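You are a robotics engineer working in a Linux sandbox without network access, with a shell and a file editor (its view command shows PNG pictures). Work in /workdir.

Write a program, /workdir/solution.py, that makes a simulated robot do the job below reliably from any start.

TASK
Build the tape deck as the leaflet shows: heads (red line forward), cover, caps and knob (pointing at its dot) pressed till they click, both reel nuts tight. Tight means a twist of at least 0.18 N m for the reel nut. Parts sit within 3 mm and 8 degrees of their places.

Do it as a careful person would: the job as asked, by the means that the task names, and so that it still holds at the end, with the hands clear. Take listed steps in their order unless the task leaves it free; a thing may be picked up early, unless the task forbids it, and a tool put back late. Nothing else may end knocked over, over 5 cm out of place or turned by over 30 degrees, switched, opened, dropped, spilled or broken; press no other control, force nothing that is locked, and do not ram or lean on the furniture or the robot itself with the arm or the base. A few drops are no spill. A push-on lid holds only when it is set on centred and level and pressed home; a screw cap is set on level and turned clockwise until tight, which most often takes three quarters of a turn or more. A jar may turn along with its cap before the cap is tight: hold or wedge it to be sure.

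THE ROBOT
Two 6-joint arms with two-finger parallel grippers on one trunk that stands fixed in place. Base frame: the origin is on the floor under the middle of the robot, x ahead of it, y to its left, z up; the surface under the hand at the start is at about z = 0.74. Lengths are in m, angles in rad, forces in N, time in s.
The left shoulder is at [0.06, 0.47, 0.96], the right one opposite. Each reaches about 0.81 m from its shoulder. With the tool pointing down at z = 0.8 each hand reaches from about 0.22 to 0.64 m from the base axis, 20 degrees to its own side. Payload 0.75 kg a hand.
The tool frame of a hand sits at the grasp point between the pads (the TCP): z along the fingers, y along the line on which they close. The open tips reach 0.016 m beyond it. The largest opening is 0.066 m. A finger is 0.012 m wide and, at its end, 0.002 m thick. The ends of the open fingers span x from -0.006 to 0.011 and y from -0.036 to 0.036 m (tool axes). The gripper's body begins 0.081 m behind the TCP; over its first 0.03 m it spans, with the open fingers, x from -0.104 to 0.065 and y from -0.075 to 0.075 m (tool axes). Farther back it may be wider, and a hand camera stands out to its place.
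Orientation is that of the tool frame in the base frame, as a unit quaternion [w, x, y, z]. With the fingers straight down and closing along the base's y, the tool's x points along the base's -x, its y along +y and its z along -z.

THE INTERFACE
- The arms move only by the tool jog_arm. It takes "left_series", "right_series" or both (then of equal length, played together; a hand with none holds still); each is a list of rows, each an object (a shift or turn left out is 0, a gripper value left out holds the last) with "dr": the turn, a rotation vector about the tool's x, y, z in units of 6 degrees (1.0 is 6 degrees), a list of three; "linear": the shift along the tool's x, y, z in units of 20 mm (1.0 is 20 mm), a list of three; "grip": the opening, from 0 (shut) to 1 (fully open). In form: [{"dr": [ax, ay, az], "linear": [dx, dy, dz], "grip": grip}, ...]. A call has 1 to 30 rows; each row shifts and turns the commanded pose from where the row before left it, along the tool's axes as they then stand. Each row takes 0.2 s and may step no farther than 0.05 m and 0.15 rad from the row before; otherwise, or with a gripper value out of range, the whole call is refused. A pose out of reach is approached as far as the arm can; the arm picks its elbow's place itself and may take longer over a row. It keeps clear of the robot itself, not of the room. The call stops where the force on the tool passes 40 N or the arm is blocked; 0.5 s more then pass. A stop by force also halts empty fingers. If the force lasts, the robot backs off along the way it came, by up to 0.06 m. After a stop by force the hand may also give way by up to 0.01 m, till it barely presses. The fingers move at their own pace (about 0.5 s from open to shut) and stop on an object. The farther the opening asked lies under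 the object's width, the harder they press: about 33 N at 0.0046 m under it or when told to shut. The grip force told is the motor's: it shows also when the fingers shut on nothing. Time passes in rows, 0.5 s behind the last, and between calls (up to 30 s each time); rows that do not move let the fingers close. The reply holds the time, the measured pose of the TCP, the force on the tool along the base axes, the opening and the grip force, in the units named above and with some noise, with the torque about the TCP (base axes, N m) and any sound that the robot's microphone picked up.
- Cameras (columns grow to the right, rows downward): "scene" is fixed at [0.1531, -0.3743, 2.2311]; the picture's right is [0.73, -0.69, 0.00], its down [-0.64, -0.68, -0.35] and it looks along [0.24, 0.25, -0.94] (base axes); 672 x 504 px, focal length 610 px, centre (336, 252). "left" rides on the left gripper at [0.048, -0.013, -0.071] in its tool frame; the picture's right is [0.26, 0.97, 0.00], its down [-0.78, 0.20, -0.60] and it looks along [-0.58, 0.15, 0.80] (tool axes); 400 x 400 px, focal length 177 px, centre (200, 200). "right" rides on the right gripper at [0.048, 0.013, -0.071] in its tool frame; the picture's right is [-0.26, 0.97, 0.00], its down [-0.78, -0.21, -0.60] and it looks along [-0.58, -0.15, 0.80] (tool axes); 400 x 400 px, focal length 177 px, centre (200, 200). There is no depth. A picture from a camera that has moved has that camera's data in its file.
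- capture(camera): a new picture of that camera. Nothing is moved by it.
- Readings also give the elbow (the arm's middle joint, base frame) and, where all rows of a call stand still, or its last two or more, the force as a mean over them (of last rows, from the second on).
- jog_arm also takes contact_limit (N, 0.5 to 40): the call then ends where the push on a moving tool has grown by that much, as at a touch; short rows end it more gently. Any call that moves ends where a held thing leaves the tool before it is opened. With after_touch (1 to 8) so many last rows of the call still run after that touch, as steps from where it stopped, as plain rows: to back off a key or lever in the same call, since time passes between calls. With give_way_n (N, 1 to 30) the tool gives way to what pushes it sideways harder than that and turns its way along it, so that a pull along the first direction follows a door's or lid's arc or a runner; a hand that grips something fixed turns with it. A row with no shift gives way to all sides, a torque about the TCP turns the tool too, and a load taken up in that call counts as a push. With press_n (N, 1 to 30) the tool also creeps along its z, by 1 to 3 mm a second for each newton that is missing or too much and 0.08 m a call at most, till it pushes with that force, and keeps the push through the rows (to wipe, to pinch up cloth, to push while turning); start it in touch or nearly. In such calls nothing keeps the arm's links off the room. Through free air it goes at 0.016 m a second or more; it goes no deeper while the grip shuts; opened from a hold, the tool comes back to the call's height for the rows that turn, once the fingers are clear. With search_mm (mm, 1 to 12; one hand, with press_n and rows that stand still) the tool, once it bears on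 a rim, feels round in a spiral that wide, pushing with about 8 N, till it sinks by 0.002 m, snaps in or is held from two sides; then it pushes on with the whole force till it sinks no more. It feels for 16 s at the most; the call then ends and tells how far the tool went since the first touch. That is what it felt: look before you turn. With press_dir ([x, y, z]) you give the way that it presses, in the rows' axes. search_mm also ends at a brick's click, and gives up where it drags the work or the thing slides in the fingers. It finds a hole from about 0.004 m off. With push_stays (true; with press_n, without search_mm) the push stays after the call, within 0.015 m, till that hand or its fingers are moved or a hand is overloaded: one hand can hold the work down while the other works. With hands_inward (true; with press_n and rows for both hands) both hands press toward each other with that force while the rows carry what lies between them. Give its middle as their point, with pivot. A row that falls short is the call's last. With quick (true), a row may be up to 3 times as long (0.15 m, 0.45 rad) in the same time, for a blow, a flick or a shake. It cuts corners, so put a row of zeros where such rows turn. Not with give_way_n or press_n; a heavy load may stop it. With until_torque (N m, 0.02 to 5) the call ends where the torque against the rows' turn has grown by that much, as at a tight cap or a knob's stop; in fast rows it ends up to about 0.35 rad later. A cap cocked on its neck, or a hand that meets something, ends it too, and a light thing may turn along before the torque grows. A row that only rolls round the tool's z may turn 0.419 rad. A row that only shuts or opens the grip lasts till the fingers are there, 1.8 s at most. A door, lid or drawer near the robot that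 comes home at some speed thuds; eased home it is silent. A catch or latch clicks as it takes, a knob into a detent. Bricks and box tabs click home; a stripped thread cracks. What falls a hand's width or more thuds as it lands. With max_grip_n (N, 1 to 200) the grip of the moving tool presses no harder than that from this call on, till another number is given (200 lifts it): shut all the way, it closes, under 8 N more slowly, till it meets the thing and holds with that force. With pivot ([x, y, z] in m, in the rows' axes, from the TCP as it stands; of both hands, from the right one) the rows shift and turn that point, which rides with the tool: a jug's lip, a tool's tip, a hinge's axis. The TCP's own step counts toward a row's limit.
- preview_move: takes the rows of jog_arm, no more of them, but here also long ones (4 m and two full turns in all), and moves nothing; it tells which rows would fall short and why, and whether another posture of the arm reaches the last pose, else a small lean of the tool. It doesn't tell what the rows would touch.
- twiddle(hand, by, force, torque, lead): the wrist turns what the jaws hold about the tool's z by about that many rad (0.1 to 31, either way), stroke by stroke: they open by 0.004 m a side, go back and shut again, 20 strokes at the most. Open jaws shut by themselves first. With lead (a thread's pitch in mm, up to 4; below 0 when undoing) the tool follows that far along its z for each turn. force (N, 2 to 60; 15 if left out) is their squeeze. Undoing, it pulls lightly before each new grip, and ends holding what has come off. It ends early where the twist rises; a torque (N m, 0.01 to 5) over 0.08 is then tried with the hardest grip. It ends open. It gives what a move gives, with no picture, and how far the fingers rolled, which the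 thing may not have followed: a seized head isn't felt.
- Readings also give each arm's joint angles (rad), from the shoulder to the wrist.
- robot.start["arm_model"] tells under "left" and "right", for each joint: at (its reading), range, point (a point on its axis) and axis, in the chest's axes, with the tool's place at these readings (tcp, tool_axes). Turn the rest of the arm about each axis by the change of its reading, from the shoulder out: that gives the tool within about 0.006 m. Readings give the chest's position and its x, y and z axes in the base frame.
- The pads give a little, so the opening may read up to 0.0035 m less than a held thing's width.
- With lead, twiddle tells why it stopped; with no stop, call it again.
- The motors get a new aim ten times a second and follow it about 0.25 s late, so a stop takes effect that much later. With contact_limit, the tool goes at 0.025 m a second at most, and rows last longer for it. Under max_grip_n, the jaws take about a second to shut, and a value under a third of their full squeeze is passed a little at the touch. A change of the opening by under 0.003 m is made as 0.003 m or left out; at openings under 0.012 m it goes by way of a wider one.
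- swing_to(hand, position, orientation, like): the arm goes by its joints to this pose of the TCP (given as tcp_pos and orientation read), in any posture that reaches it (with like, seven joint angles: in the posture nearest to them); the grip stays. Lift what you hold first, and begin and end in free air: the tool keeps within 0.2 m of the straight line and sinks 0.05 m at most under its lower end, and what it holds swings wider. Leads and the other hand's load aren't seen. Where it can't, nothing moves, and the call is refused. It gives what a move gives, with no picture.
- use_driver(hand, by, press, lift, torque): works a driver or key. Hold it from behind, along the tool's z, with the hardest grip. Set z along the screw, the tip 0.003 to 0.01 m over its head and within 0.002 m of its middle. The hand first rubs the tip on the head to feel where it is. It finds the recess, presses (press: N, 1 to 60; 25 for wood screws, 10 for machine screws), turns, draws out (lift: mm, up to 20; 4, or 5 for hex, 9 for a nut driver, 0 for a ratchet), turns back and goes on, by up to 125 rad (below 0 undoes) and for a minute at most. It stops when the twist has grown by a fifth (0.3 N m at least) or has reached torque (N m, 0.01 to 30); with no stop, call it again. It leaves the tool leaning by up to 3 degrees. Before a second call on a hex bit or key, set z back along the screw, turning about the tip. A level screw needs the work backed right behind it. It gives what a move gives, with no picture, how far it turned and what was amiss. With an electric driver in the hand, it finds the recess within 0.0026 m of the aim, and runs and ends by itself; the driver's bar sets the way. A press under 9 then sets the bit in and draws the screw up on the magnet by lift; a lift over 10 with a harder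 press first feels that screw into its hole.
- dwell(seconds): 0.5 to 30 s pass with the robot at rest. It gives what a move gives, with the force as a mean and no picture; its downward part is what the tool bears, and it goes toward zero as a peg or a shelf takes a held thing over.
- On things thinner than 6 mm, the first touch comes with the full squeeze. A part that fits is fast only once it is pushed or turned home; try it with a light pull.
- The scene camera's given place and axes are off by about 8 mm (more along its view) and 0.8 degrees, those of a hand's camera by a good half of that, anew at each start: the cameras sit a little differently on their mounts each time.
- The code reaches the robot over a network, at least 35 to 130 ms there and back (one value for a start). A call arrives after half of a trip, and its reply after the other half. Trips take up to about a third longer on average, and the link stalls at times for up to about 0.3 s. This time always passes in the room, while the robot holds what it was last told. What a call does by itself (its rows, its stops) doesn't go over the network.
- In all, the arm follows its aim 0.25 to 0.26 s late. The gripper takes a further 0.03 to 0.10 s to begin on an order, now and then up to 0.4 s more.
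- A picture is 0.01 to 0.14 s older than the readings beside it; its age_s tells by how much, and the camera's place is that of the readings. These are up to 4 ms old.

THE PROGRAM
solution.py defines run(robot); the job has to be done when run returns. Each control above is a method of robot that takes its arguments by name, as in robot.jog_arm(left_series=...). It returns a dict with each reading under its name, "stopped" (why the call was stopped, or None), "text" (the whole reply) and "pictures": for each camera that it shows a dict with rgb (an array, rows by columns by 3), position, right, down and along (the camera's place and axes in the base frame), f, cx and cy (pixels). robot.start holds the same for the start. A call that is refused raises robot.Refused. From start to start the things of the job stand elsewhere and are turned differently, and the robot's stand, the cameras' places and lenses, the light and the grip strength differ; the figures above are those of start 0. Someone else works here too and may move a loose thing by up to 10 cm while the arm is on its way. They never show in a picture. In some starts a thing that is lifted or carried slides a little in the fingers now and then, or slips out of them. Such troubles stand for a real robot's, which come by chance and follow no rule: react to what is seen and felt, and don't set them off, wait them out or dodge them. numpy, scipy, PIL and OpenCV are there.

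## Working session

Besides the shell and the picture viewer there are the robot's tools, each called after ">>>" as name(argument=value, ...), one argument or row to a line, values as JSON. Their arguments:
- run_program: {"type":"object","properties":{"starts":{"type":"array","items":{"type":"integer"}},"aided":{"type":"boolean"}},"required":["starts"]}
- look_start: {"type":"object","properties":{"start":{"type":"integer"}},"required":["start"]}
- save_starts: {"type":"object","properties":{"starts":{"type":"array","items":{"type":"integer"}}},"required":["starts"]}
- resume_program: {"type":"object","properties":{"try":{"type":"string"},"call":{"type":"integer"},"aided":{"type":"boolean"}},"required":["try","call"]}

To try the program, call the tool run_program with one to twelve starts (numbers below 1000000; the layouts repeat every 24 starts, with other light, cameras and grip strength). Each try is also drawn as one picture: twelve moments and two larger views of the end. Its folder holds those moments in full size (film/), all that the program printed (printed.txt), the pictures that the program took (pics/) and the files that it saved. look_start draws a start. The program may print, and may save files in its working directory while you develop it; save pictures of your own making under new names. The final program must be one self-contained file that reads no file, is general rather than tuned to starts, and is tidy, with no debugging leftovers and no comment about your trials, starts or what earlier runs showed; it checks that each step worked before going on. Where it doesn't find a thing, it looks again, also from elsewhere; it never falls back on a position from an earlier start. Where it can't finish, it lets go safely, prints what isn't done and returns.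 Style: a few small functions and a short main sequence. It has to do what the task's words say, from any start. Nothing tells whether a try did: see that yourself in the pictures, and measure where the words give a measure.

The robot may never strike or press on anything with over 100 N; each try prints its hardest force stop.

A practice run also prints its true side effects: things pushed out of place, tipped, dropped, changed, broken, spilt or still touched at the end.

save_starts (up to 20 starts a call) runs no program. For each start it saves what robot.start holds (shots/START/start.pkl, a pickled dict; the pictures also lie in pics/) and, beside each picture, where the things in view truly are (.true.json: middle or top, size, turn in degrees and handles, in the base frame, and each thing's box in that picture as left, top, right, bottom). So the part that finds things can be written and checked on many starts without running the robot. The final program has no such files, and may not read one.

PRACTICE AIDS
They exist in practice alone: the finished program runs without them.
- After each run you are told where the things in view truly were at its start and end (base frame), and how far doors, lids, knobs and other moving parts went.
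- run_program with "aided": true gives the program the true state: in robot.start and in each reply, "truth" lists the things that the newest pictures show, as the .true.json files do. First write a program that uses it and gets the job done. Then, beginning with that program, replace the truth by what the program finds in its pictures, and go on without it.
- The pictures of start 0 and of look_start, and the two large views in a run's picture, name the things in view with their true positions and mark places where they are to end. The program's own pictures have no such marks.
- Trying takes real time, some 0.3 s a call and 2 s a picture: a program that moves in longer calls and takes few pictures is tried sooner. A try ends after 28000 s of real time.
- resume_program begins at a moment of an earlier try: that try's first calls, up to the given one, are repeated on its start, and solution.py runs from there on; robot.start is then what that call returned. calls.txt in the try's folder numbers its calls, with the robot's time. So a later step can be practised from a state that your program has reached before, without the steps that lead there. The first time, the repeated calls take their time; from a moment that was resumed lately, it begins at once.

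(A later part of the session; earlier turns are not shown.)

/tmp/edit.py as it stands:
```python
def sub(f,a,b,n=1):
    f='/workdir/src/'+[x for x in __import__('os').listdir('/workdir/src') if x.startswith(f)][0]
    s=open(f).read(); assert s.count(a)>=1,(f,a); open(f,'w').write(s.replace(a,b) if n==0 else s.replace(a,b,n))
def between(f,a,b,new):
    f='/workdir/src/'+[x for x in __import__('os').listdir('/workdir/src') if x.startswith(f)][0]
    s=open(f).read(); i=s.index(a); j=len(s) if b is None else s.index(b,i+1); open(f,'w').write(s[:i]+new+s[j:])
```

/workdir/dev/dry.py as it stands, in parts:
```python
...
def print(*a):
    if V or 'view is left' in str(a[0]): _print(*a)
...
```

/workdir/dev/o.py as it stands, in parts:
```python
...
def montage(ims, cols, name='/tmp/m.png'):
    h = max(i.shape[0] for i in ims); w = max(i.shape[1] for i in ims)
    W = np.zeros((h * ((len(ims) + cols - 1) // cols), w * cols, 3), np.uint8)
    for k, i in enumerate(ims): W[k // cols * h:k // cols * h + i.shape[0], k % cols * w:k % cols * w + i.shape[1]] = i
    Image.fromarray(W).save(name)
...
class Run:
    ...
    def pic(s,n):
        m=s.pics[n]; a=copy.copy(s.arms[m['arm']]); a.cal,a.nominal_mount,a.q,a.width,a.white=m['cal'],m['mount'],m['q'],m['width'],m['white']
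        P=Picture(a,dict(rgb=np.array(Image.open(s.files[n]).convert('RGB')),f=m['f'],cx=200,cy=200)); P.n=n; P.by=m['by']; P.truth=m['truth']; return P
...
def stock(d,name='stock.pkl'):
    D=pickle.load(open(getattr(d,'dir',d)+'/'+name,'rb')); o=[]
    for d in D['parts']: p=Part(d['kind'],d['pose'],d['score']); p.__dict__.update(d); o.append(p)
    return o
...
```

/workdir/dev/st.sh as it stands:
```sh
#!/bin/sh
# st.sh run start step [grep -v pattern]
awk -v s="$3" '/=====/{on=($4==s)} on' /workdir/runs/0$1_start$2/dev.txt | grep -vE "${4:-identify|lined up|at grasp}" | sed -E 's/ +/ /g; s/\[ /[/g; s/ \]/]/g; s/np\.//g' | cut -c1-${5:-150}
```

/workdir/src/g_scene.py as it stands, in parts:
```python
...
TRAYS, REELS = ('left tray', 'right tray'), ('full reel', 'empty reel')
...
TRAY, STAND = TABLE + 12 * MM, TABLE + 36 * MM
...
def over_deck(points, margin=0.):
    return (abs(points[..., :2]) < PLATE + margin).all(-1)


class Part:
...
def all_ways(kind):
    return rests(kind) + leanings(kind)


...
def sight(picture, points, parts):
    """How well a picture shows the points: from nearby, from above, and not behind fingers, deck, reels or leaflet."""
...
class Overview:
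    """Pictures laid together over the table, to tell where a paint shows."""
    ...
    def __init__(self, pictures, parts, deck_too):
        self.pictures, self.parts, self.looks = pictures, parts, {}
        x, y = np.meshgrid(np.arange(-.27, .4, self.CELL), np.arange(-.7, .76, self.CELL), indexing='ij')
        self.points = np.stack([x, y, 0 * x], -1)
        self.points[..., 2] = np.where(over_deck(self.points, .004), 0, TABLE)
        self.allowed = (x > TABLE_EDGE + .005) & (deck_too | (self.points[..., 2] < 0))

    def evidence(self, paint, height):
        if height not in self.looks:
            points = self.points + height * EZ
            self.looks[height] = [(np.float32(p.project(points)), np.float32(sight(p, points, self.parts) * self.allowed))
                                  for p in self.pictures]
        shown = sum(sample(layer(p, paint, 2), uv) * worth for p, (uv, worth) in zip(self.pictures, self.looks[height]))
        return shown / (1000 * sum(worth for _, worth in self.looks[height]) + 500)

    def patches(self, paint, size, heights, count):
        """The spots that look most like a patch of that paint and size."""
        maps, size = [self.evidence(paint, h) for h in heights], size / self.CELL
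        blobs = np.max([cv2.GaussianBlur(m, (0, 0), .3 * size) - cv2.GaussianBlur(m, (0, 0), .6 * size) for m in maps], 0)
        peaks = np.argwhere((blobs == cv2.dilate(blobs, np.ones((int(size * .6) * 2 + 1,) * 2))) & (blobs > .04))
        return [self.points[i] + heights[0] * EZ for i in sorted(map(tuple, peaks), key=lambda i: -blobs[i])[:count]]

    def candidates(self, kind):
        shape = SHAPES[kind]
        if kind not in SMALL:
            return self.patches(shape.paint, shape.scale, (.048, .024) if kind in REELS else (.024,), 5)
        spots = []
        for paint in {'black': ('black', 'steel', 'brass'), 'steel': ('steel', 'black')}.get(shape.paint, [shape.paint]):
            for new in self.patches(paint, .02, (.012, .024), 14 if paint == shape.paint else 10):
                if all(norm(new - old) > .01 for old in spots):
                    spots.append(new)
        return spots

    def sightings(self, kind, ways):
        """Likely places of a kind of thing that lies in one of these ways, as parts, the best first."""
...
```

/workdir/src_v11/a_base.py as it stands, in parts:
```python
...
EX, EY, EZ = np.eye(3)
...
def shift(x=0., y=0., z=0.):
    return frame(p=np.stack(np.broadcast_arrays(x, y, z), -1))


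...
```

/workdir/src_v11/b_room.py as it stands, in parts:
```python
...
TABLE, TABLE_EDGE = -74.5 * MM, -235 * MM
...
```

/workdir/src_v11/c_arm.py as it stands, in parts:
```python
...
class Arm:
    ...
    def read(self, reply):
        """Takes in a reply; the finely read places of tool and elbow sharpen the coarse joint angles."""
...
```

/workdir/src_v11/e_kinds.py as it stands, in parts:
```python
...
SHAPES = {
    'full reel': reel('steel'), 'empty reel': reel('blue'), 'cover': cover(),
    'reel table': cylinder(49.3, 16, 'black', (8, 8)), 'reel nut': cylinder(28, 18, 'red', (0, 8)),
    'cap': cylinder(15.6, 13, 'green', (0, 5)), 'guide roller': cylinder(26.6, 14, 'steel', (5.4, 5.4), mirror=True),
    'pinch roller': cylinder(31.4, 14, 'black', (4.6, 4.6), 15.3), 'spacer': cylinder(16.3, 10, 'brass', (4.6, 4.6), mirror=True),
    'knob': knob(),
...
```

View /tmp/m.png

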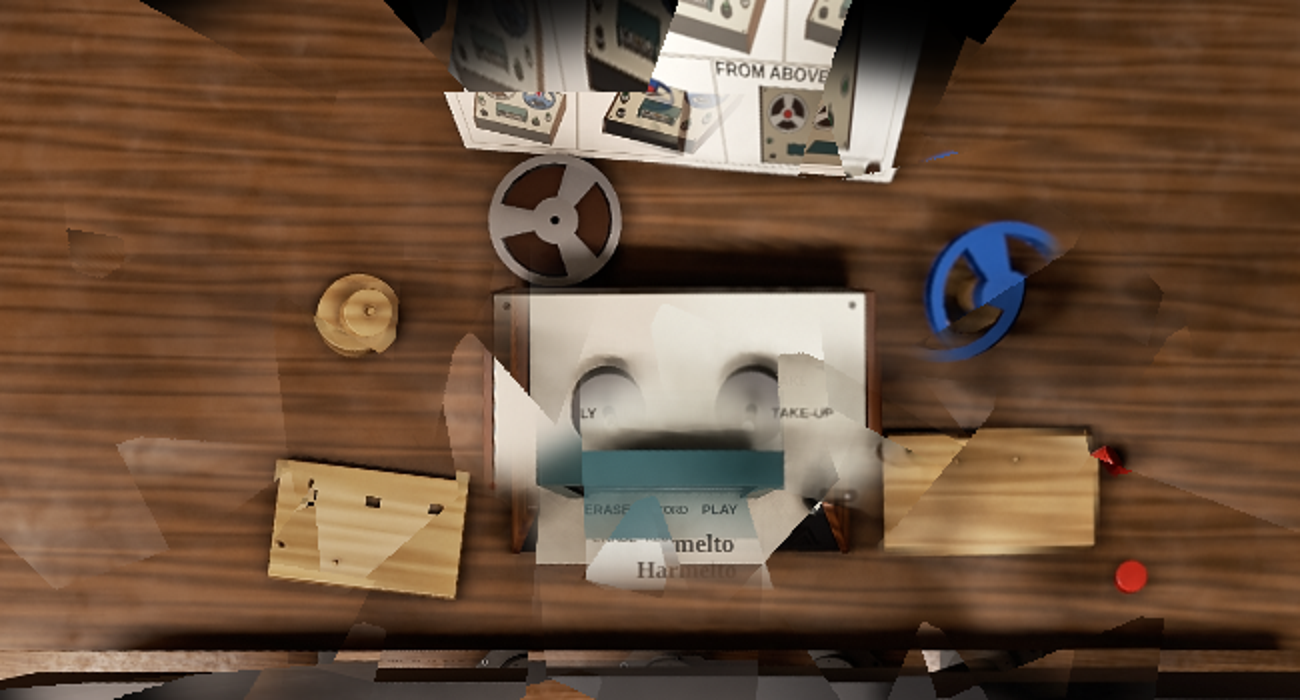

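```bash
cd /workdir; cat > /tmp/a.py <<'E'
exec(open('/workdir/dev/o.py').read())
R=Run(38,110)
b=[p for p in stock(R,'after15.pkl') if p.kind!='full reel']
b.append(Part('stand',shift(.103,.319,(TABLE+STAND)/2)))
for lo,hi in ((1196,1235),(1236,1272),(1273,1311),(1179,1184)):
    pics=[R.pic(n) for n in R.pics if lo<=n<=hi]
    O=Overview(pics,b,True)
    print(len(pics),[np.int32(s*1e3).tolist() for s in O.candidates('full reel')])
    S=O.sightings('full reel',all_ways('full reel'))
    print([(np.int32(s.middle*1e3).tolist(),round(s.score,2)) for s in S])
print(SHAPES['full reel'].paint,SHAPES['full reel'].scale)
E
OMP_NUM_THREADS=1 python3 /tmp/a.py; cat /tmp/stock038.txt; cat src/f_*.py
```

```text
18 [[72, 104, 48], [78, -48, 48], [-110, 335, -26], [-119, 641, -26], [69, -700, -26]]
[]
18 [[84, -84, 48], [-47, -108, 48], [-74, 119, 48], [93, 95, 48], [306, -231, -26]]
[]
18 [[48, 86, 48], [-119, 335, -26], [84, -102, 48], [-131, 596, -26], [66, 758, -26]]
[]
3 [[51, 0, 48], [-92, 272, -26], [216, 122, -26], [234, -105, -26]]
[([199, 124, -68], np.float32(1.0)), ([-115, 279, -68], np.float32(0.24))]
steel 0.127
107 missing [] was [] unconfirmed ['pinch roller [161 277 -58] 0.63']
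110 missing [] was [] unconfirmed ['guide roller [ 183 -144  -67] 1.41']
112 missing [] was [] unconfirmed ['empty reel [  68 -307  -32] 1.19', 'reel table [ 238 -343  -66] 1.36', 'reel nut [  21 -386  -65] 1.15', 'reel nut [ -79 -448  -60] 0.95', 'cap [-156 -316  -67] 1.19', 'cap [-197 -336  -67] 1.17', 'pinch roller [  33 -488  -67] 1.34', 'guide roller [-145 -251  -61] 0.59']
113 missing [] was [] unconfirmed ['full reel [107 289 -32] 1.41', 'empty reel [ 103 -292  -32] 1.34', 'reel table [159 402 -66] 1.28', 'reel table [-185 -257  -66] 1.11', 'reel nut [ -18 -454  -65] 1.21', 'reel nut [ -64 -395  -53] 1.15', 'cap [-120 -272  -55] 1.34', 'cap [-147 -463  -67] 1.34', 'cap [-121 -231  -55] 1.29', 'pinch roller [-168 -336  -67] 1.42', 'guide roller [  81 -373  -67] 1.06']
114 missing [] was ['spacer'] unconfirmed ['spacer [251 325 -69] 1.22', 'guide roller [253 239 -61] 0.62']
115 missing [] was [] unconfirmed ['pinch roller [   7 -314  -67] 0.54']
116 missing [] was [] unconfirmed ['empty reel [  90 -286  -32] 1.25', 'full reel [159 293 -32] 1.22', 'cover [-102  537  -56] 1.31', 'reel table [  8 472 -66] 1.03', 'reel table [ 124 -467  -66] 0.93', 'reel nut [-144 -403  -53] 1.34', 'reel nut [  17 -387  -65] 1.20', 'cap [-150 -337  -55] 1.35', 'cap [-124 -272  -55] 1.29', 'cap [ -83 -232  -55] 0.94', 'play head [ 14 261 -64] 1.66', 'pinch roller [ -38 -462  -67] 1.30', 'guide roller [  50 -492  -67] 1.15', 'knob [-187  250  -66] 1.15', 'record head [ 38 376 -64] 1.15', 'spacer [ 85 502 -69] 1.26', 'spacer [-155  299  -69] 1.23', 'guide roller [ 134 -211  -67] 0.95', 'spacer [ 29 533 -69] 1.13', 'erase head [-42 245 -51] 0.77']


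# ---------------------------------------------------------------- finding a shape's pose in pictures

BLURS = (3.2, 1.5, 0)


def paint_map(picture, name):
    """How much each pixel looks like a paint, from 0 to 1."""
    r, g, b = np.moveaxis(picture.rgb / np.float32(picture.arm.white), -1, 0)
    red, blue = np.log((r + 12) / (g + 12)), np.log((b + 12) / (g + 12))
    purple, warm = red + blue, (red - blue) / 2
    return {'red': lambda: ramp(purple, .12, .45) * ramp(red, .1, .3) * ramp(r, 10, 40),
            'green': lambda: ramp(red, .1, -.1) * ramp(blue, -.04, -.16) * ramp(purple, -.15, -.35),
            'blue': lambda: ramp(warm, -.05, -.25) * ramp(blue, .1, .25),
            'teal': lambda: ramp(red, -.03, -.15) * ramp(abs(blue - .02), .25, .12) * ramp(purple, 0, -.1),
            'brass': lambda: np.maximum(ramp(purple, -.1, -.3) * ramp(red, -.2, -.08), .6 * ramp(g, 215, 240)),
            'pine': lambda: ramp(purple, -.02, -.12) * ramp(warm, .04, .14) * ramp(g, 50, 90),
            'steel': lambda: ramp(abs(warm), .2, .1) * ramp(abs(purple - .03), .2, .1) * ramp(g, 25, 85),
            'white': lambda: ramp(abs(warm), .3, .15) * ramp(g / (cv2.GaussianBlur(g, (0, 0), 3) + 5), 1, 1.4),
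            'black': lambda: ramp(abs(warm) + g / 1000, .28, .17) * ramp(abs(purple - .04), .3, .15) * ramp(g, 170, 80),
            'hole': lambda: ramp(g / (cv2.GaussianBlur(g, (0, 0), 3) + 5), .9, .4)}[name]()


def edge_map(rgb):
    """Direction (as a doubled angle) and sharpness of colour edges, near 1 on any clear edge."""
    r, g, b = np.moveaxis(cv2.GaussianBlur(rgb, (0, 0), .6), -1, 0)
    level = cv2.GaussianBlur(r + g + b, (0, 0), 2.5) + 60
    shares = np.stack([r - g, b - g], -1) / (r + g + b + 40)[..., None]
    slope = [cv2.Scharr(np.dstack([r + g + b, shares]), -1, *d, scale=1 / 32) for d in ((1, 0), (0, 1))]
    dx, dy = (np.dstack([s[..., 0] / level, 6 * s[..., 1:]]) for s in slope)
    doubled = np.dstack([(dy * dy - dx * dx).sum(2), -2 * (dx * dy).sum(2)])
    size = np.sqrt(np.hypot(doubled[..., 0], doubled[..., 1])) + 1e-6
    return doubled / (size * (cv2.dilate(size, np.ones((3, 3))) + .07))[..., None]


def layer(picture, name, level):
    """A picture's map of edges or of one paint at a level of blur, in thousandths."""
    if (name, level) not in picture.layers:
        if BLURS[level]:
            gain = 1 + .45 * BLURS[level] if name == 'edges' else 1
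            made = gain * cv2.GaussianBlur(np.float32(layer(picture, name, 2)), (0, 0), BLURS[level] * (1 if name == 'edges' else .6))
        elif name == 'edges':
            made = 1000 * edge_map(picture.rgb) * picture.free[..., None]
        else:
            made = 1000 * paint_map(picture, name) * picture.free
        picture.layers[name, level] = np.int16(made)
    return picture.layers[name, level]


def look_up(image, u, v):
    return cv2.remap(image, u, v, cv2.INTER_LINEAR)


def agreement(shape, poses, picture, level):
    """How well each pose of the shape explains the picture: about 1 where all fits, 0 where nothing is seen."""
    M = np.float32(picture.view @ poses)
    R, t = M[:, :3, :3], M[:, :3, 3:]
    eye = -(t * R).sum(1)
    focal, (cx, cy) = np.float32(picture.focal), np.float32(picture.centre)
    size = np.float32(shape.scale * focal / max(np.median(t[:, 2]), .03))

    def project(points):
        x, y, z = np.moveaxis((R.reshape(-1, 3) @ points.T).reshape(len(R), 3, -1) + t, 1, 0)
        zoom = focal / np.maximum(z, .01)
        return x * zoom, y * zoom, zoom

    def facing(points, normals):
        return eye @ normals.T - (points * normals).sum(1)

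    E = shape.edges
    u, v, zoom = project(E[:, :3])
    du, dv, dz = np.moveaxis((R.reshape(-1, 3) @ E[:, 3:6].T).reshape(len(R), 3, -1), 1, 0)
    du, dv = du - u * dz / focal, dv - v * dz / focal
    length = np.sqrt(du * du + dv * dv) + np.float32(1e-9)
    one, other = facing(E[:, :3], E[:, 6:9]) > 0, facing(E[:, :3], E[:, 9:12]) > 0
    found = look_up(layer(picture, 'edges', level), u + cx, v + cy)
    fits = (found[..., 0] * (du * du - dv * dv) + found[..., 1] * (2 * du * dv)) / (1000 * length)
    fits -= np.float32(.15) * length * look_up(picture.free, u + cx, v + cy)
    score = (fits * zoom * ((one ^ other) + (one & other) * E[:, 12])).sum(1) / (3.5 * size)
    middle = t[:, :2, 0] * focal / t[:, 2]
    across = np.sign((u - middle[:, :1]) * dv - (v - middle[:, 1:]) * du) * (.06 * size + 1) / length
    inside, outside = (look_up(layer(picture, shape.paint, level), u + cx + k * dv, v + cy - k * du) for k in (-across, across))
    seen = look_up(picture.free, u + cx + across * dv, v + cy - across * du)
    score += ((inside - outside) * seen * length * zoom * (one ^ other)).sum(1) / (9000 * size)
    for paint, S in shape.spots.items():
        u, v, zoom = project(S[:, :3])
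        area = np.maximum(facing(S[:, :3], S[:, 3:6]), 0) * zoom * zoom * zoom * (S[:, 6] / focal)
        if shape.mirror and paint in (shape.paint, 'hole'):
            view, up = unit(eye), np.float32(picture.up @ poses[:, :3, :3])
            area *= .2 + .8 * ramp(2 * (view @ S[:, 3:6].T) * (up @ S[:, 3:6].T) - (view * up).sum(1)[:, None], -.1, .3)
        shown = look_up(layer(picture, paint, level), u + cx, v + cy) / np.float32(1000) - S[:, 7]
        score += (shown * area * look_up(picture.free, u + cx, v + cy)).sum(1) / size ** 2 * (.4 if paint == shape.paint else 1)
    return score


def jitter(poses, noise):
    """Poses shifted and turned about their own origins, along the axes of the frame they are given in."""
    moved = poses.copy()
    moved[:, :3, :3] = Rotation.from_rotvec(noise[:, 3:]).as_matrix() @ poses[:, :3, :3]
    moved[:, :3, 3] += noise[:, :3]
    return moved


def surprise(poses, expected, shifts, angle):
    """What it costs poses to differ from the expected one, given the usual shifts along the axes and the usual turn."""
    moved = (poses[:, :3, 3] - expected[:3, 3]) / shifts
    turned = norm(poses[:, :3, :3] - expected[:3, :3], axis=(1, 2)) / (2 ** .5 * angle)
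    return .05 * (np.log1p(moved ** 2).sum(1) + np.log1p(turned ** 2))


def search(shape, pictures, starts, spread, count=600, rounds=9, cost=lambda poses: 0):
    """Best pose and its agreement, sought around the starts; spread gives the doubt in shift and turn."""
    spread = np.array(spread, float)
    pixel = np.mean([norm(p.camera[:3, 3] - starts[0, :3, 3]) / p.focal for p in pictures])
    one_pixel = np.repeat([pixel, pixel / (.6 * shape.scale)], 3)
    poses = starts[np.arange(count) % len(starts)]
    poses, kept = jitter(poses, RANDOM.normal(size=(count, 6)) * spread), poses[:0]
    few = max(count // 4, 60)
    for step in np.geomspace(max(2.5, .03 * shape.scale / pixel), .12, rounds):
        level = 0 if step > 2 else 1 if step > .8 else 2
        poses = np.r_[kept, poses]
        score = np.mean([agreement(shape, poses, p, level) for p in pictures], 0)
        order = np.argsort(cost(poses) - score)
        kept = poses[order[:max(3, int(few * min(step, 2.5) / 12))]]
        noise = RANDOM.normal(size=(few, 6)) * np.minimum(.6 * step * one_pixel, .5 * spread)
        poses = jitter(kept[np.arange(few) % len(kept)], noise)
    return kept[0], score[order[0]]


def tones(picture, poses, lines, normal, mix):
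    """A mix of the logarithms of red and green along lines on one face of each pose, and how well that face is seen."""
    uv = picture.project(place(poses, lines.reshape(-1, 3) * MM))
    tone = np.log(sample(picture.rgb, uv) / picture.arm.white + 25)[..., :2] @ mix
    facing = unit(place(inv(poses), [picture.camera[:3, 3]])[:, 0] - lines.mean((0, 1)) * MM) @ normal
    return tone.reshape(len(poses), len(lines), -1).mean(2), ramp(facing, .15, .45) * ramp(sample(picture.free, uv).mean(1), .6, 1)


def weighed(findings):
    return sum(value * weight for value, weight in findings) / np.maximum(sum(weight for _, weight in findings), 1)


def stripe_shown(pictures, poses, start, end, normal, mix, leeway):
    """By how much a line, sought a few half millimetres to either side, stands out from both of its sides."""
    lines = np.linspace(start, end, 8) + np.arange(-6 - leeway, 7 + leeway)[:, None, None] * EY / 2
    return weighed([(np.maximum(t[:, 6:-6] - np.maximum(t[:, :-12], t[:, 12:]), 0).max(1), weight)
                    for t, weight in (tones(p, poses, lines, normal, mix) for p in pictures)])


def orient(kind, pose, pictures):
    """The pose turned till the knob's pointer, the cover's open front or a head's red line lies where it is seen."""
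    if kind == 'knob':
        spins = turn(EZ, np.arange(360) * DEG)
        poses = pose @ np.r_[spins, turn(EX, np.pi) @ spins]
        shown = stripe_shown(pictures, poses, (3, 0, 9.3), (11, 0, 9.3), EZ, [0, .2], 2)
        shown = gaussian_filter1d(shown.reshape(2, -1), 5, mode='wrap').ravel()
    elif kind == 'cover':
        poses, face = pose @ turn(EZ, [0, np.pi]), np.stack(grid([-24], np.linspace(-45, 45, 12), np.linspace(-12, 9, 6)), -1)
        shown = weighed([(t[:, 0] - .05, weight) for t, weight in (tones(p, poses, face[None], -EX, [1, -1]) for p in pictures)])
    elif kind.endswith('head'):
        poses = pose @ turn(EZ, np.arange(4) * np.pi / 2)
        shown = (stripe_shown(pictures, poses, (-9.5, 0, 10), (-3, 0, 10), EZ, [.35, -.35], 6)
                 + stripe_shown(pictures, poses, (-11, 0, -6), (-11, 0, 8), -EX, [.35, -.35], 6))
    else:
        return pose
    say('orient', kind, shown.argmax(), '%.2f %.2f' % (shown.max(), shown[0]))
    return poses[shown.argmax()] if shown.max() - np.median(shown) > .05 else pose
```

```bash
cd /workdir; cat > /tmp/a.py <<'E'
exec(open('/workdir/dev/o.py').read())
R=Run(38,110)
b=[p for p in stock(R,'after15.pkl') if p.kind!='full reel']
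b.append(Part('stand',shift(.103,.319,(TABLE+STAND)/2)))
ims=[]
for lo,hi in ((1196,1235),(1236,1272),(1273,1311)):
    pics=[R.pic(n) for n in R.pics if lo<=n<=hi]
    O=Overview(pics,b,True)
    for hs in ((.048,.024),(.048,.012),(.012,)):
        print(hs,[np.int32(s*1e3)[:2].tolist() for s in O.patches('steel',.127,hs,15)])
    ims.append(np.uint8(np.clip(O.evidence('steel',.012)[::-1,::-1,None]*255*np.ones(3),0,255)))
    ims.append(np.uint8(np.clip(O.evidence('steel',.048)[::-1,::-1,None]*255*np.ones(3),0,255)))
montage(ims,2)
E
OMP_NUM_THREADS=1 python3 /tmp/a.py; cat /tmp/stock038.txt | tail -3 | cut -c1-300
```

```text
(0.048, 0.024) [[72, 104], [78, -48], [-110, 335], [-119, 641], [69, -700], [399, 758], [-11, -363]]
(0.048, 0.012) [[72, 104], [78, -48], [-125, 653], [-113, 341], [69, -700], [303, 758], [-11, -363]]
(0.012,) [[84, -99], [75, 110], [-125, 653], [-113, 341], [-29, 521], [-32, -363]]
(0.048, 0.024) [[84, -84], [-47, -108], [-74, 119], [93, 95], [306, -231], [-101, -345], [336, 212]]
(0.048, 0.012) [[84, -84], [-53, -105], [-80, 116], [99, 119], [363, 191], [327, -213], [-101, -345]]
(0.012,) [[-41, -108], [-80, 116], [75, -12], [99, 119], [363, 191], [327, -213], [-110, -324]]
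(0.048, 0.024) [[48, 86], [-119, 335], [84, -102], [-131, 596], [66, 758], [213, 128], [-110, -369]]
(0.048, 0.012) [[48, 86], [-125, 338], [84, -102], [-5, -102], [-131, 596], [213, 128], [69, 737], [-113, -369]]
(0.012,) [[-125, 338], [-5, -102], [9, 107], [69, 2], [-149, 644], [66, 758], [-113, -369]]
116 missing [] was [] unconfirmed ['empty reel [  90 -286  -32] 1.25', 'full reel [159 293 -32] 1.22', 'cover [-102  537  -56] 1.31', 'reel table [  8 472 -66] 1.03', 'reel table [ 124 -467  -66] 0.93', 'reel nut [-144 -403  -53] 1.34', 'reel nut [  17 -387  -65] 1.20', 'cap [-150 -337  -55] 1.35', 
117 missing [] was [] unconfirmed []
118 missing [] was [] unconfirmed []
```

View /tmp/m.png

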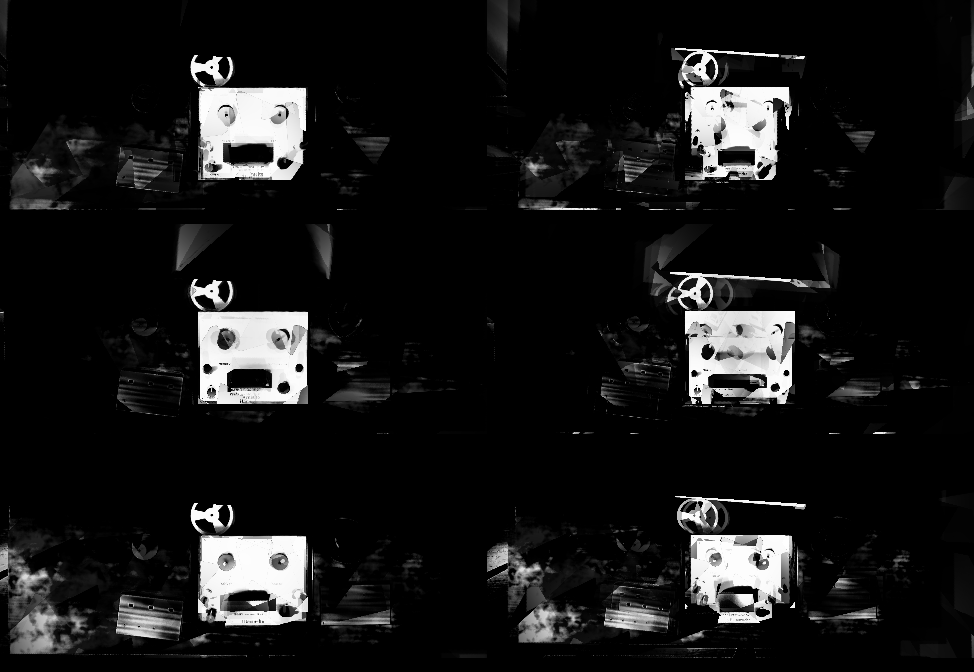

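```bash
cd /workdir; cat > /tmp/e.py <<'E'
exec(open('/workdir/dev/edit.py').read())
sub('g_', """        self.points[..., 2] = np.where(over_deck(self.points, .004), 0, TABLE)
        self.allowed = (x > TABLE_EDGE + .005) & (deck_too | (self.points[..., 2] < 0))
""", """        deck = over_deck(self.points, .004)
        self.points[..., 2] = np.where(deck, 0, TABLE)
        self.grounds = [~deck & (x > TABLE_EDGE + .005)] + [deck] * deck_too
""")
sub('g_', """np.float32(sight(p, points, self.parts) * self.allowed))
                                  for p in self.pictures]""", """np.float32(sight(p, points, self.parts))) for p in self.pictures]""")
between('g_', '    def patches(', '    def candidates(', '''    def patches(self, paint, size, heights, count):
        """The spots where a patch of that paint and size stands out most from the table or from the deck."""
        size, maps = size / self.CELL, [self.evidence(paint, h) for h in heights]
        for ground in self.grounds:
            contrasts = [abs(m - np.median(m[ground])) * ground for m in maps]
            blobs = np.max([cv2.GaussianBlur(c, (0, 0), .3 * size) - cv2.GaussianBlur(c, (0, 0), .6 * size) for c in contrasts], 0)
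            peaks = np.argwhere((blobs == cv2.dilate(blobs, np.ones((int(size * .6) * 2 + 1,) * 2))) & (blobs > .04))
            yield from (self.points[i] + heights[0] * EZ for i in sorted(map(tuple, peaks), key=lambda i: -blobs[i])[:count])

''')
sub('g_', "(.048, .024) if kind in REELS else (.024,), 5)", "(.048, .015) if kind in REELS else (.024,), 5)")
E
python3 /tmp/e.py; cat dev/edit.py; cat > /tmp/a.py <<'E'
exec(open('/workdir/dev/o.py').read())
R=Run(38,110)
b=[p for p in stock(R,'after15.pkl') if p.kind!='full reel']
b.append(Part('stand',shift(.103,.319,(TABLE+STAND)/2)))
for lo,hi in ((1196,1235),(1236,1272),(1273,1311),(1179,1184)):
    pics=[R.pic(n) for n in R.pics if lo<=n<=hi]
    O=Overview(pics,b,True)
    print(len(pics),[np.int32(s*1e3).tolist() for s in O.candidates('full reel')])
    S=O.sightings('full reel',all_ways('full reel'))
    print([(np.int32(s.middle*1e3).tolist(),round(s.score,2)) for s in S])
    for paint in ('black','steel','brass','red','green','white','blue','teal'): print(paint,[round(float(np.median(O.evidence(paint,.012)[g])),2) for g in O.grounds],end=' ')
    print()
E
OMP_NUM_THREADS=1 python3 /tmp/a.py
```

```text
def sub(f,a,b,n=1):
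    f='/workdir/src/'+[x for x in __import__('os').listdir('/workdir/src') if x.startswith(f)][0]
    s=open(f).read(); assert s.count(a)>=1,(f,a); open(f,'w').write(s.replace(a,b) if n==0 else s.replace(a,b,n))
def between(f,a,b,new):
    f='/workdir/src/'+[x for x in __import__('os').listdir('/workdir/src') if x.startswith(f)][0]
    s=open(f).read(); i=s.index(a); j=len(s) if b is None else s.index(b,i+1); open(f,'w').write(s[:i]+new+s[j:])
18 [[201, 122, -26], [-113, 335, -26], [-125, 653, -26], [69, -700, -26], [303, 758, -26], [-65, 14, 48], [-80, -132, 48]]
[([198, 124, -68], np.float32(1.36))]
black [0.0, 0.0] steel [0.0, 0.94] brass [0.0, 0.0] red [0.0, 0.0] green [0.0, 0.0] white [0.0, 0.0] blue [0.0, 0.0] teal [0.0, 0.0] 
18 [[192, 131, -26], [318, -219, -26], [351, 197, -26], [-101, -342, -26], [-32, 308, -26], [-65, 11, 48], [60, 89, 48], [60, -138, 48]]
[([199, 124, -68], np.float32(1.3))]
black [0.0, 0.04] steel [0.0, 0.92] brass [0.0, 0.01] red [0.0, 0.0] green [0.0, 0.0] white [0.0, 0.01] blue [0.0, 0.0] teal [0.0, 0.0] 
18 [[-122, 335, -26], [207, 122, -26], [-131, 596, -26], [69, 737, -26], [-113, -369, -26], [-98, 119, 48], [-95, -120, 48], [-59, 26, 48], [87, 140, 48]]
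[([199, 123, -68], np.float32(1.19))]
black [0.0, 0.0] steel [0.0, 0.96] brass [0.0, 0.0] red [0.0, 0.0] green [0.0, 0.0] white [0.0, 0.0] blue [0.0, 0.0] teal [0.0, 0.0] 
3 [[-89, 260, -26], [207, 119, -26], [228, -90, -26], [-98, -108, 48], [21, -132, 48], [-101, 104, 48], [84, 14, 48]]
[([199, 124, -68], np.float32(1.0)), ([-115, 280, -68], np.float32(0.23))]
black [0.0, 0.0] steel [0.0, 0.85] brass [0.0, 0.0] red [0.0, 0.0] green [0.0, 0.0] white [0.0, 0.0] blue [0.0, 0.0] teal [0.0, 0.0] 
```

```bash
cd /workdir; cat dev/cfg.py dev/exp8.py dev/exp9.py; cat dev/hooks.py; sed -n '80,200p' dev/o.py; cat /tmp/stock038.txt | tail -1 | cut -c1-300
```

```text
RESUME, INSPECT, ONLY, CACHE, LIMIT, GO_ON = None, False, None, False, 1200, True
def inspect_all(bench):
    say('missing', missing(bench.parts))
    for kind in missing(bench.parts):
        bench.seek(kind)
    for p in sorted([p for p in bench.parts if p.kind not in FIXTURES and not p.checked], key=lambda p: p.middle[1]):
        if p in bench.parts:
            try:
                q = bench.inspect(p)
                if not q or q.kind != p.kind: say('LOST', p.kind); bench.seek(p.kind, p.middle)
            except Trouble as e: say('TROUBLE', e)
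    say('missing', missing(bench.parts))
    save(bench, 'inspected.pkl')
def run(robot):
    try:
        first = 0
        if RESUME:
            folder = glob.glob('/workdir/runs/' + RESUME[0])[0]
            fake = Proxy(robot); fake.start = pickle.load(open('/workdir/shots/%d/start.pkl' % (int(folder.split('start')[-1]) % 24), 'rb'))
            bench = Bench(fake); D = pickle.load(open(folder + '/after%d.pkl' % RESUME[1], 'rb')); load(bench, D, True); _state['n'] = D['n']; first = RESUME[1] + 1
        else:
            bench = begin(robot)
            if INSPECT: _state['limit'] = 1500; inspect_all(bench)
        only = ONLY.get(_state.get('start')) if isinstance(ONLY, dict) else ONLY
        for i, step in list(enumerate(STEPS))[first:]:
            if only and i not in only: continue
            say('=====', i, step.kind); _state['limit'] = _state['clock'] + (LIMIT + 400 if i > 17 else LIMIT)
            try:
                do_step(bench, step)
            except (Failure, TimeoutError) as e:
                say('FAILED', e); _print('FAILED', i, e); _state['limit'] = _state['clock'] + 60
                for arm in bench.arms: let_go(arm, bench.room())
                if not GO_ON: break
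            save(bench, 'after%d.pkl' % i)
        _state['limit'] = _state['clock'] + 60
        for arm in bench.arms: arm.park(bench.room())
        say('END')
    except Exception as e:
        say(traceback.format_exc()); _print('CRASH', repr(e))
ONLY = {65: [5, 6, 8], 75: [5, 6, 8], 88: [5, 6, 8], 98: [5, 6, 8, 9], 86: [5, 6, 8, 9]}
CACHE, LIMIT = True, 1400


# ==== development hooks
import pickle, time, sys, glob, os, traceback
np.set_printoptions(precision=2, suppress=True, linewidth=220)
_log = open('dev.txt', 'w'); _calls = open('jog.txt', 'w'); _meta = open('meta.pkl', 'wb'); _state = dict(n=0, clock=0, truth=None)
def say(*a): print('%4d %5.0f' % (_state['n'], _state['clock']), *a, file=_log, flush=True)
def note(**k): pickle.dump(dict(k, n=_state['n']), _meta); _meta.flush()
class Proxy:
    def __init__(self, robot): self.robot, self.start, self.Refused = robot, robot.start, robot.Refused
    def __getattr__(self, name):
        def call(**k):
            if _state['clock'] > _state.get('limit', 1e9): raise TimeoutError('dev time limit')
            r = getattr(self.robot, name)(**k); _state['n'] += 1; _state['clock'] = r.get('clock', _state['clock']); _state['truth'] = r.get('truth'); return r
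        return call
_snap = Arm.snap
def _snap2(self):
    p = _snap(self); p.n = _state['n']
    note(pic=True, arm=self.name, q=p.q, width=p.width, f=p.focal, cal=self.cal, mount=self.nominal_mount, white=getattr(self, 'white', None), by=sys._getframe(1).f_code.co_name + '<' + sys._getframe(2).f_code.co_name, truth=_state['truth'])
    return p
Arm.snap = _snap2
_jog = Arm.jog
def _jog2(self, rows, **o):
    try: r = _jog(self, rows, **o)
    except Trouble: _logjog(self, self.reply, rows, o); raise
    _logjog(self, r, rows, o); return r
def _logjog(self, r, rows, o):
    o = {k: v for k, v in o.items() if k not in ('press_dir', 'pivot')}
    print(_state['n'], r['clock'], self.name[0], sys._getframe(2).f_code.co_name, len(rows), o or '', r['stopped'] or '', 'q', np.round(self.q * 1e3).astype(int), 'tip', place(self.tool(), [TIP_MIDDLE, 0, TIP]) * 1e3, 'w %.1f' % (self.width * 1e3), 'F', r[self.name + '_force'], 'T', r[self.name + '_ft_torque'], 'G', r[self.name + '_grip_force'],
          '|', ' / '.join(l for l in r['text'].split('\n') if not l.startswith(('left_', 'right_', 'chest', 'clock'))), file=_calls, flush=True)
Arm.jog = _jog2
def _signature(rgb): return cv2.resize(np.float32(rgb), (32, 24), interpolation=cv2.INTER_AREA)
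def save(job, name):
    pickle.dump(dict(sig=_state.get('sig'), n=_state['n'], arms=[{k: v for k, v in a.__dict__.items() if k in ('cal', 'doubt', 'nominal_mount', 'white', 'lag', 'opening', 'load', 'q', 'width')} for a in job.arms],
                     parts=[{k: v for k, v in p.__dict__.items() if k != 'shape'} for p in job.parts]), open(name, 'wb'))
def load(job, D, moving=False):
    for a, d in zip(job.arms, D['arms']): a.__dict__.update({k: v for k, v in d.items() if moving or k in ('cal', 'doubt', 'nominal_mount', 'white')})
    job.parts = []
    for d in D['parts']: p = Part(d['kind'], d['pose'], d['score']); p.__dict__.update(d); job.parts.append(p)
def begin(robot):
    """A job after its survey, from an earlier run of this start if there is one."""
    sig = _signature(robot.start['pictures']['scene']['rgb']); job = Bench(Proxy(robot))
    for f in sorted(glob.glob('/workdir/runs/*/inspected.pkl'))[::-1] * CACHE + sorted(glob.glob('/workdir/runs/*/stock.pkl'))[::-1] * CACHE:
        g = os.path.dirname(f) + '/pics/000_scene.png'
        if os.path.exists(g) and abs(_signature(cv2.imread(g)[..., ::-1]) - sig).mean() < .7:
            D = pickle.load(open(f, 'rb'))
            load(job, D); say('loaded', f); _state['start'] = int(f.split('start')[-1].split('/')[0])
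            for a in job.arms: a.park(job.room())
            return job
    job.survey(); save(job, 'stock.pkl'); return job
_print = print
def print(*a, **k):
    if 'file' in k: _print(*a, **k)
    else: say('PRINT', *a)
    D=pickle.load(open(getattr(d,'dir',d)+'/'+name,'rb')); o=[]
    for d in D['parts']: p=Part(d['kind'],d['pose'],d['score']); p.__dict__.update(d); o.append(p)
    return o
def bench_of(start,names=('inspected.pkl','stock.pkl')):
    for name in names:
        fs=sorted(glob.glob(f'/workdir/runs/*_start{start}/{name}'))
        if fs: break
    b=Bench(FakeRobot(start)); D=pickle.load(open(fs[-1],'rb'))
    for a,d in zip(b.arms,D['arms']): a.__dict__.update({k:v for k,v in d.items() if k in('cal','doubt','nominal_mount','white')})
    b.parts=stock(os.path.dirname(fs[-1]),name); return b
FileNotFoundError: [Errno 2] No such file or directory: '/workdir/runs/038_start97/stock.pkl'
```

```bash
cd /workdir; dev/st.sh 38 112 18 'identify|lined up|at grasp|turned' 200 | head -120
```

```text
1064 2253 ===== 18 reel nut
1070 2264 inspected reel nut [39.27 -382.24 -65.5] -> reel nut [39.52 -382.14 -65.5] up [0. 0. 1.] score 1.16
1070 2264 move right tool z [-0.25 -0.07 -0.97] x [-0.93 -0.25 0.26] way [0. 0. 1.] cost 0.3
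1072 2268 hover reel nut score 1.28 moved [-0.17 0.02 0.]
1078 2277 gripped 26.9 of 28.0 miss in tool [0.52 1.18 0.57 -1.19 8.75 -4.35]
1080 2279 gauge 0.83 was 0.74 shift [-0.69 0.03 1.28] turn [0. 0.36 0.] w 26.9
1080 2279 next True [58. 80. 44.] up [0. 0. 1.] tool z [0.24 0.09 -0.97] cost 0.1
1082 2285 gauge 0.67 was 0.40 shift [-1.29 -0.02 2.45] turn [0. -4.71 0.] w 26.9
1090 2300 pecked [2.39 -6.58 0.] [4.05 -4.11 2.91] [-0.5, -0.5, 0.9]
1095 2308 pecked [0. 0. 0.] [0.26 0.27 1.5] [-2.8, -2.2, -0.3]
1102 2320 examined reel nut [0.39 0.25 2.01 0. 0. 0.] score 1.18
1102 2320 stroke right sweep 120 tool z [-0.07 0.38 -0.92] cost 2.3
1124 2362 examined reel nut [-0.19 -3.58 -15.73 0. 0. 0.] score -0.25
1126 2368 deck 1.00 [-0.44 -0.03 -0. -0. 0. -1.24]
1132 2380 inspected reel nut [58.39 80.25 46.01] -> reel nut [63.71 70.22 14.] up [0. 1. 0.] score -0.13
1138 2391 seek reel nut 3 [95 101 37] 0.86 [98 -221 -57] 0.23
1145 2410 inspected reel nut [95.88 101.31 37.07] -> reel nut [96.1 101.36 39.76] up [-0.55 0.82 -0.15] score 1.14
1152 2429 inspected reel nut [96.1 101.36 39.76] -> reel nut [96.08 101.59 38.88] up [-0.26 0.95 -0.14] score 1.14
1152 2429 move left tool z [0.67 -0.43 -0.6] x [-0.5 0.32 -0.8] way [0. 0. 1.] cost 2.8
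1157 2444 hover reel nut score 1.33 moved [1.9 -1.99 0.]
1164 2455 gripped 26.2 of 28.0 miss in tool [1.57 1.99 0.92 -5.2 2.98 -1.9]
1166 2456 gauge 0.81 was 0.62 shift [-0.71 -0. 0.03] turn [0. -0.72 0.] w 26.2
1166 2456 next True [58. 80. 44.] up [0. 0. 1.] tool z [0.35 -0.61 -0.71] cost 1.0
1168 2462 gauge 0.82 was 0.73 shift [-0.4 -0.02 -0.2] turn [0. -0.2 0.] w 26.2
1176 2476 pecked [-6.06 -3.5 0.] [-3.5 -5.4 0.44] [1.4, -1.9, 1.1]
1184 2489 pecked [0. 0. 0.] [2.79 -1.02 0.26] [1.3, -0.8, 0.6]
1193 2503 pecked [1.5 0. 0.] [3.85 -1.95 0.26] [0.8, -0.5, 2.1]
1202 2518 pecked [0.46 1.43 0.] [2.41 0.48 0.28] [1.9, -2.8, -0.3]
1209 2529 pecked [-1.21 0.88 0.] [1.48 -1.33 0.43] [2.0, -1.8, 2.7]
1218 2544 pecked [-1.21 -0.88 0.] [2.13 -3.19 0.19] [1.3, -0.9, 1.8]
1227 2558 pecked [0.46 -1.43 0.] [3.62 -2.37 0.59] [1.5, -1.8, 1.6]
1234 2570 pecked [3. 0. 0.] [6.16 -1.46 0.28] [2.1, -1.3, 1.5]
1243 2585 pecked [2.12 2.12 0.] [4.17 -0.04 0.21] [0.8, -1.2, 1.1]
1252 2600 pecked [0. 3. 0.] [2.84 2.47 0.2] [1.7, -2.3, 1.4]
1261 2614 pecked [-2.12 2.12 0.] [1.04 0.99 0.32] [2.9, -3.3, 0.2]
1270 2629 pecked [-3. 0. 0.] [0.25 -2.79 0.32] [0.6, -0.8, 1.5]
1278 2642 pecked [-2.12 -2.12 0.] [0.8 -5.07 0.09] [1.5, -1.6, 1.0]
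1283 2650 pecked [-0. -3. 0.] [3.82 -5.78 0.4] [1.7, -2.0, 1.2]
1290 2662 pecked [2.12 -2.12 0.] [4.81 -4.32 0.35] [2.1, -2.0, 1.0]
1292 2664 next False [-188.83 200. -65.5] up [0. 0. 1.] tool z [0.12 -0.7 -0.71] cost 4.1
1294 2668 gauge 0.73 was 0.60 shift [0.13 -0.01 -1.16] turn [0. 1.62 0.] w 26.2
1297 2674 set down [0.21 -0.7 -0.04]
1299 2676 PRINT Trouble with the reel nut: it does not take the thread.
1299 2676 TROUBLE it does not take the thread
1303 2686 deck 0.99 [-0.18 -0.62 -0. -0. 0. -0.7]
1311 2705 inspected reel nut [-186.46 199.24 -65.5] -> reel nut [-187.69 199.36 -65.5] up [0. 0. -1.] score 1.42
1311 2705 move left tool z [0.14 -0.78 -0.61] x [-0.11 0.6 -0.79] way [0. 0. 1.] cost 7.9
1313 2713 hover reel nut score 1.69 moved [0.11 1.19 0.]
1321 2726 gripped 26.2 of 28.0 miss in tool [0.34 1.46 -0.01 -4.66 2.89 -0.46]
1323 2727 gauge 0.63 was 0.46 shift [-0.79 0.01 -0.28] turn [0. -4.12 0.] w 26.2
1323 2727 next False [-188.83 200. -60.5] up [1. 0. 0.] tool z [-0.3 -0.53 -0.79] cost 5.3
1325 2733 gauge 0.71 was 0.65 shift [-0.03 0.02 -0.48] turn [0. 2.04 0.] w 26.2
1329 2740 set down [0.95 -0.48 -0.23]
1338 2754 inspected reel nut [-188.83 200. -60.5] -> reel nut [-186.12 200.99 -60.5] up [0. 1. 0.] score 1.04
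1338 2754 move right tool z [0.44 0.66 -0.61] x [-0.34 -0.51 -0.79] way [0. 0. 1.] cost 3.0
1341 2767 hover reel nut score 1.41 moved [-2.19 -0.02 0.]
1351 2780 gripped 0.0 of 28.0 miss in tool [-19.49 0.93 -11.59 -2.38 -12.14 -1.54]
1353 2783 PRINT Trouble with the reel nut: the fingers did not close on it properly.
1353 2783 TROUBLE the fingers did not close on it properly
1357 2790 deck 1.00 [-0.75 -0.06 -0. -0. 0. -1.41]
1364 2808 inspected reel nut [-188.3 200.96 -60.5] -> reel nut [-176.41 195.69 -60.5] up [0. 1. 0.] score 0.99
1364 2808 move left tool z [-0.27 -0.42 -0.87] x [0.47 0.73 -0.5] way [0. 0. 1.] cost 3.8
1366 2815 hover reel nut score 1.09 moved [-1.25 -0.75 0.]
1374 2828 gripped 26.2 of 28.0 miss in tool [0.94 0.82 -1.29 -5.23 5.16 -5.97]
1376 2829 gauge 0.89 was 0.74 shift [0.01 0.03 -0.05] turn [0. -5.91 0.] w 26.2
1376 2829 next True [58. 80. 44.] up [0. 0. 1.] tool z [0.3 -0.81 -0.5] cost 1.3
1379 2837 gauge 0.85 was 0.75 shift [0.68 0.03 -0.01] turn [0. 1.5 0.] w 26.2
1383 2844 pecked [-6.58 -2.39 0.] [-6.06 -3.68 1.48] [1.7, -1.5, 3.3]
1392 2859 pecked [0. 0. 0.] [0.27 -1.04 1.92] [0.2, 0.5, 1.7]
1400 2872 pecked [1.5 0. 0.] [2.31 -1.02 2.81] [2.3, -2.3, -0.5]
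1409 2886 pecked [0.46 1.43 0.] [-0.44 -0.03 1.85] [0.6, -1.5, 1.4]
1415 2896 pecked [-1.21 0.88 0.] [-0.06 0.29 2.78] [1.6, -2.0, -0.3]
1421 2905 pecked [-1.21 -0.88 0.] [0. -2.56 1.74] [0.7, -0.2, 1.3]
1430 2920 pecked [0.46 -1.43 0.] [1.16 -1.67 2.46] [1.6, -1.9, -0.3]
1438 2933 pecked [3. 0. 0.] [4.39 -1.43 2.97] [2.1, -0.8, 0.3]
1447 2948 pecked [2.12 2.12 0.] [3.06 1.32 2.5] [1.6, -0.9, 0.3]
1455 2961 pecked [0. 3. 0.] [1.22 1.44 2.5] [1.8, -0.7, -1.1]
1464 2976 pecked [-2.12 2.12 0.] [-0.59 1.4 2.48] [1.1, -0.7, -1.4]
1472 2989 pecked [-3. 0. 0.] [-1.68 -1.88 2.57] [1.1, -1.5, 0.2]
1478 2998 pecked [-2.12 -2.12 0.] [-1.2 -3.71 1.66] [2.2, -0.9, 3.6]
1486 3016 examined reel nut [-0.69 -6.77 -4.73 0. 0. 0.] score 0.76
1488 3020 deck 0.99 [-0.74 0.38 -0. -0. 0. -3.71]
1494 3033 inspected reel nut [58. 80. 44.] -> reel nut [58.72 70.44 43.24] up [-0.55 0.17 -0.82] score 1.35
1494 3033 move left tool z [0.39 -0.7 -0.6] x [-0.04 -0.66 0.75] way [0. 0. 1.] cost 8.6
1498 3045 hover reel nut score 1.42 moved [-0.43 -0.9 0.]
1503 3053 gripped 17.3 of 28.0 miss in tool [6.08 9.47 2.83 -7.7 11.74 9.67]
1505 3056 PRINT Trouble with the reel nut: the fingers did not close on it properly.
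1505 3056 TROUBLE the fingers did not close on it properly
1510 3067 deck 0.99 [-0.96 -0.12 -0. -0. 0. -1.57]
1514 3075 examined reel nut [-5.21 -4.32 -10.08 0. 0. 0.] score -0.02
1516 3079 deck 0.99 [-0.51 1.78 -0. -0. 0. -0.74]
1516 3079 home [5.65 5.63 0. 0.01 -0. 28.16]
1520 3086 examined reel nut [-3.1 -6.04 -13.47 0. 0. 0.] score 0.10
1522 3090 deck 0.99 [0.06 -1.32 -0. -0. 0. -1.84]
1528 3101 inspected reel nut [58.29 69.54 43.24] -> reel nut [52.27 62.21 42.07] up [0. 1. 0.] score 1.04
1528 3101 move right tool z [0.37 0.11 -0.92] x [0.88 0.27 0.38] way [0. 0. 1.] cost 7.8
1531 3114 hover reel nut score 0.97 moved [0.12 0.47 0.]
1536 3122 gripped 26.6 of 28.0 miss in tool [-1.44 -3.92 2.54 -0.26 0.35 -6.85]
1538 3124 gauge 0.50 was -0.01 shift [-3.6 -0. 0.28] turn [0. 1.41 0.] SLID w 26.6
1538 3124 next False [-189.35 200. -60.5] up [1. 0. 0.] tool z [0.06 0.35 -0.93] cost 5.0
1541 3134 gauge 0.65 was 0.64 shift [-0.13 0.01 0.17] turn [0. 0.07 0.] w 26.6
1545 3141 set down [0.45 0.38 -0.62]
1557 3170 inspected reel nut [-189.35 200. -60.5] -> reel nut [-188.27 199.99 -60.5] up [0. 1. 0.] score 1.12
1557 3170 move left tool z [-0.11 -0.7 -0.71] x [0.11 0.7 -0.71] way [0. 0. 1.] cost 4.4
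1559 3177 hover reel nut score 1.51 moved [-0.6 -0.81 0.]
1566 3189 gripped 25.9 of 28.0 miss in tool [-0.54 1.11 -0.25 1.92 -0.62 -2.82]
1568 3190 gauge 0.77 was 0.54 shift [-1.03 0.04 0.43] turn [0. 3.25 0.] w 25.9
1568 3190 next True [58. 80. 44.] up [0. 0. 1.] tool z [0.35 -0.61 -0.71] cost 1.0
1570 3197 gauge 0.78 was 0.64 shift [-0.35 0. 0.21] turn [0. 4.5 0.] w 25.9
1576 3208 pecked [-6.06 -3.5 0.] [-4.08 -6.29 2.05] [1.6, -0.5, 1.7]
1583 3220 pecked [0. 0. 0.] [3.32 -2.08 1.99] [1.6, -1.2, 1.2]
1592 3235 pecked [1.5 0. 0.] [0.96 0.06 -0.02] [-3.7, 4.0, 4.2]
1601 3254 examined reel nut [-0.51 2.32 -0.89 0. 0. 0.] score 1.25
1603 3257 deck 0.99 [-0.1 -1.77 -0. -0. 0. -0.29]
1603 3257 home [5.55 3.86 0. 0.01 -0. 27.87]
1607 3265 examined reel nut [-0.4 0.78 -0.46 0. 0. 0.] score 1.23
1607 3265 stroke right sweep 120 tool z [-0.07 0.38 -0.92] cost 2.3
1706 3555 examined reel nut [-0.14 0.66 -6.04 0. 0. 0.] score 1.21
```

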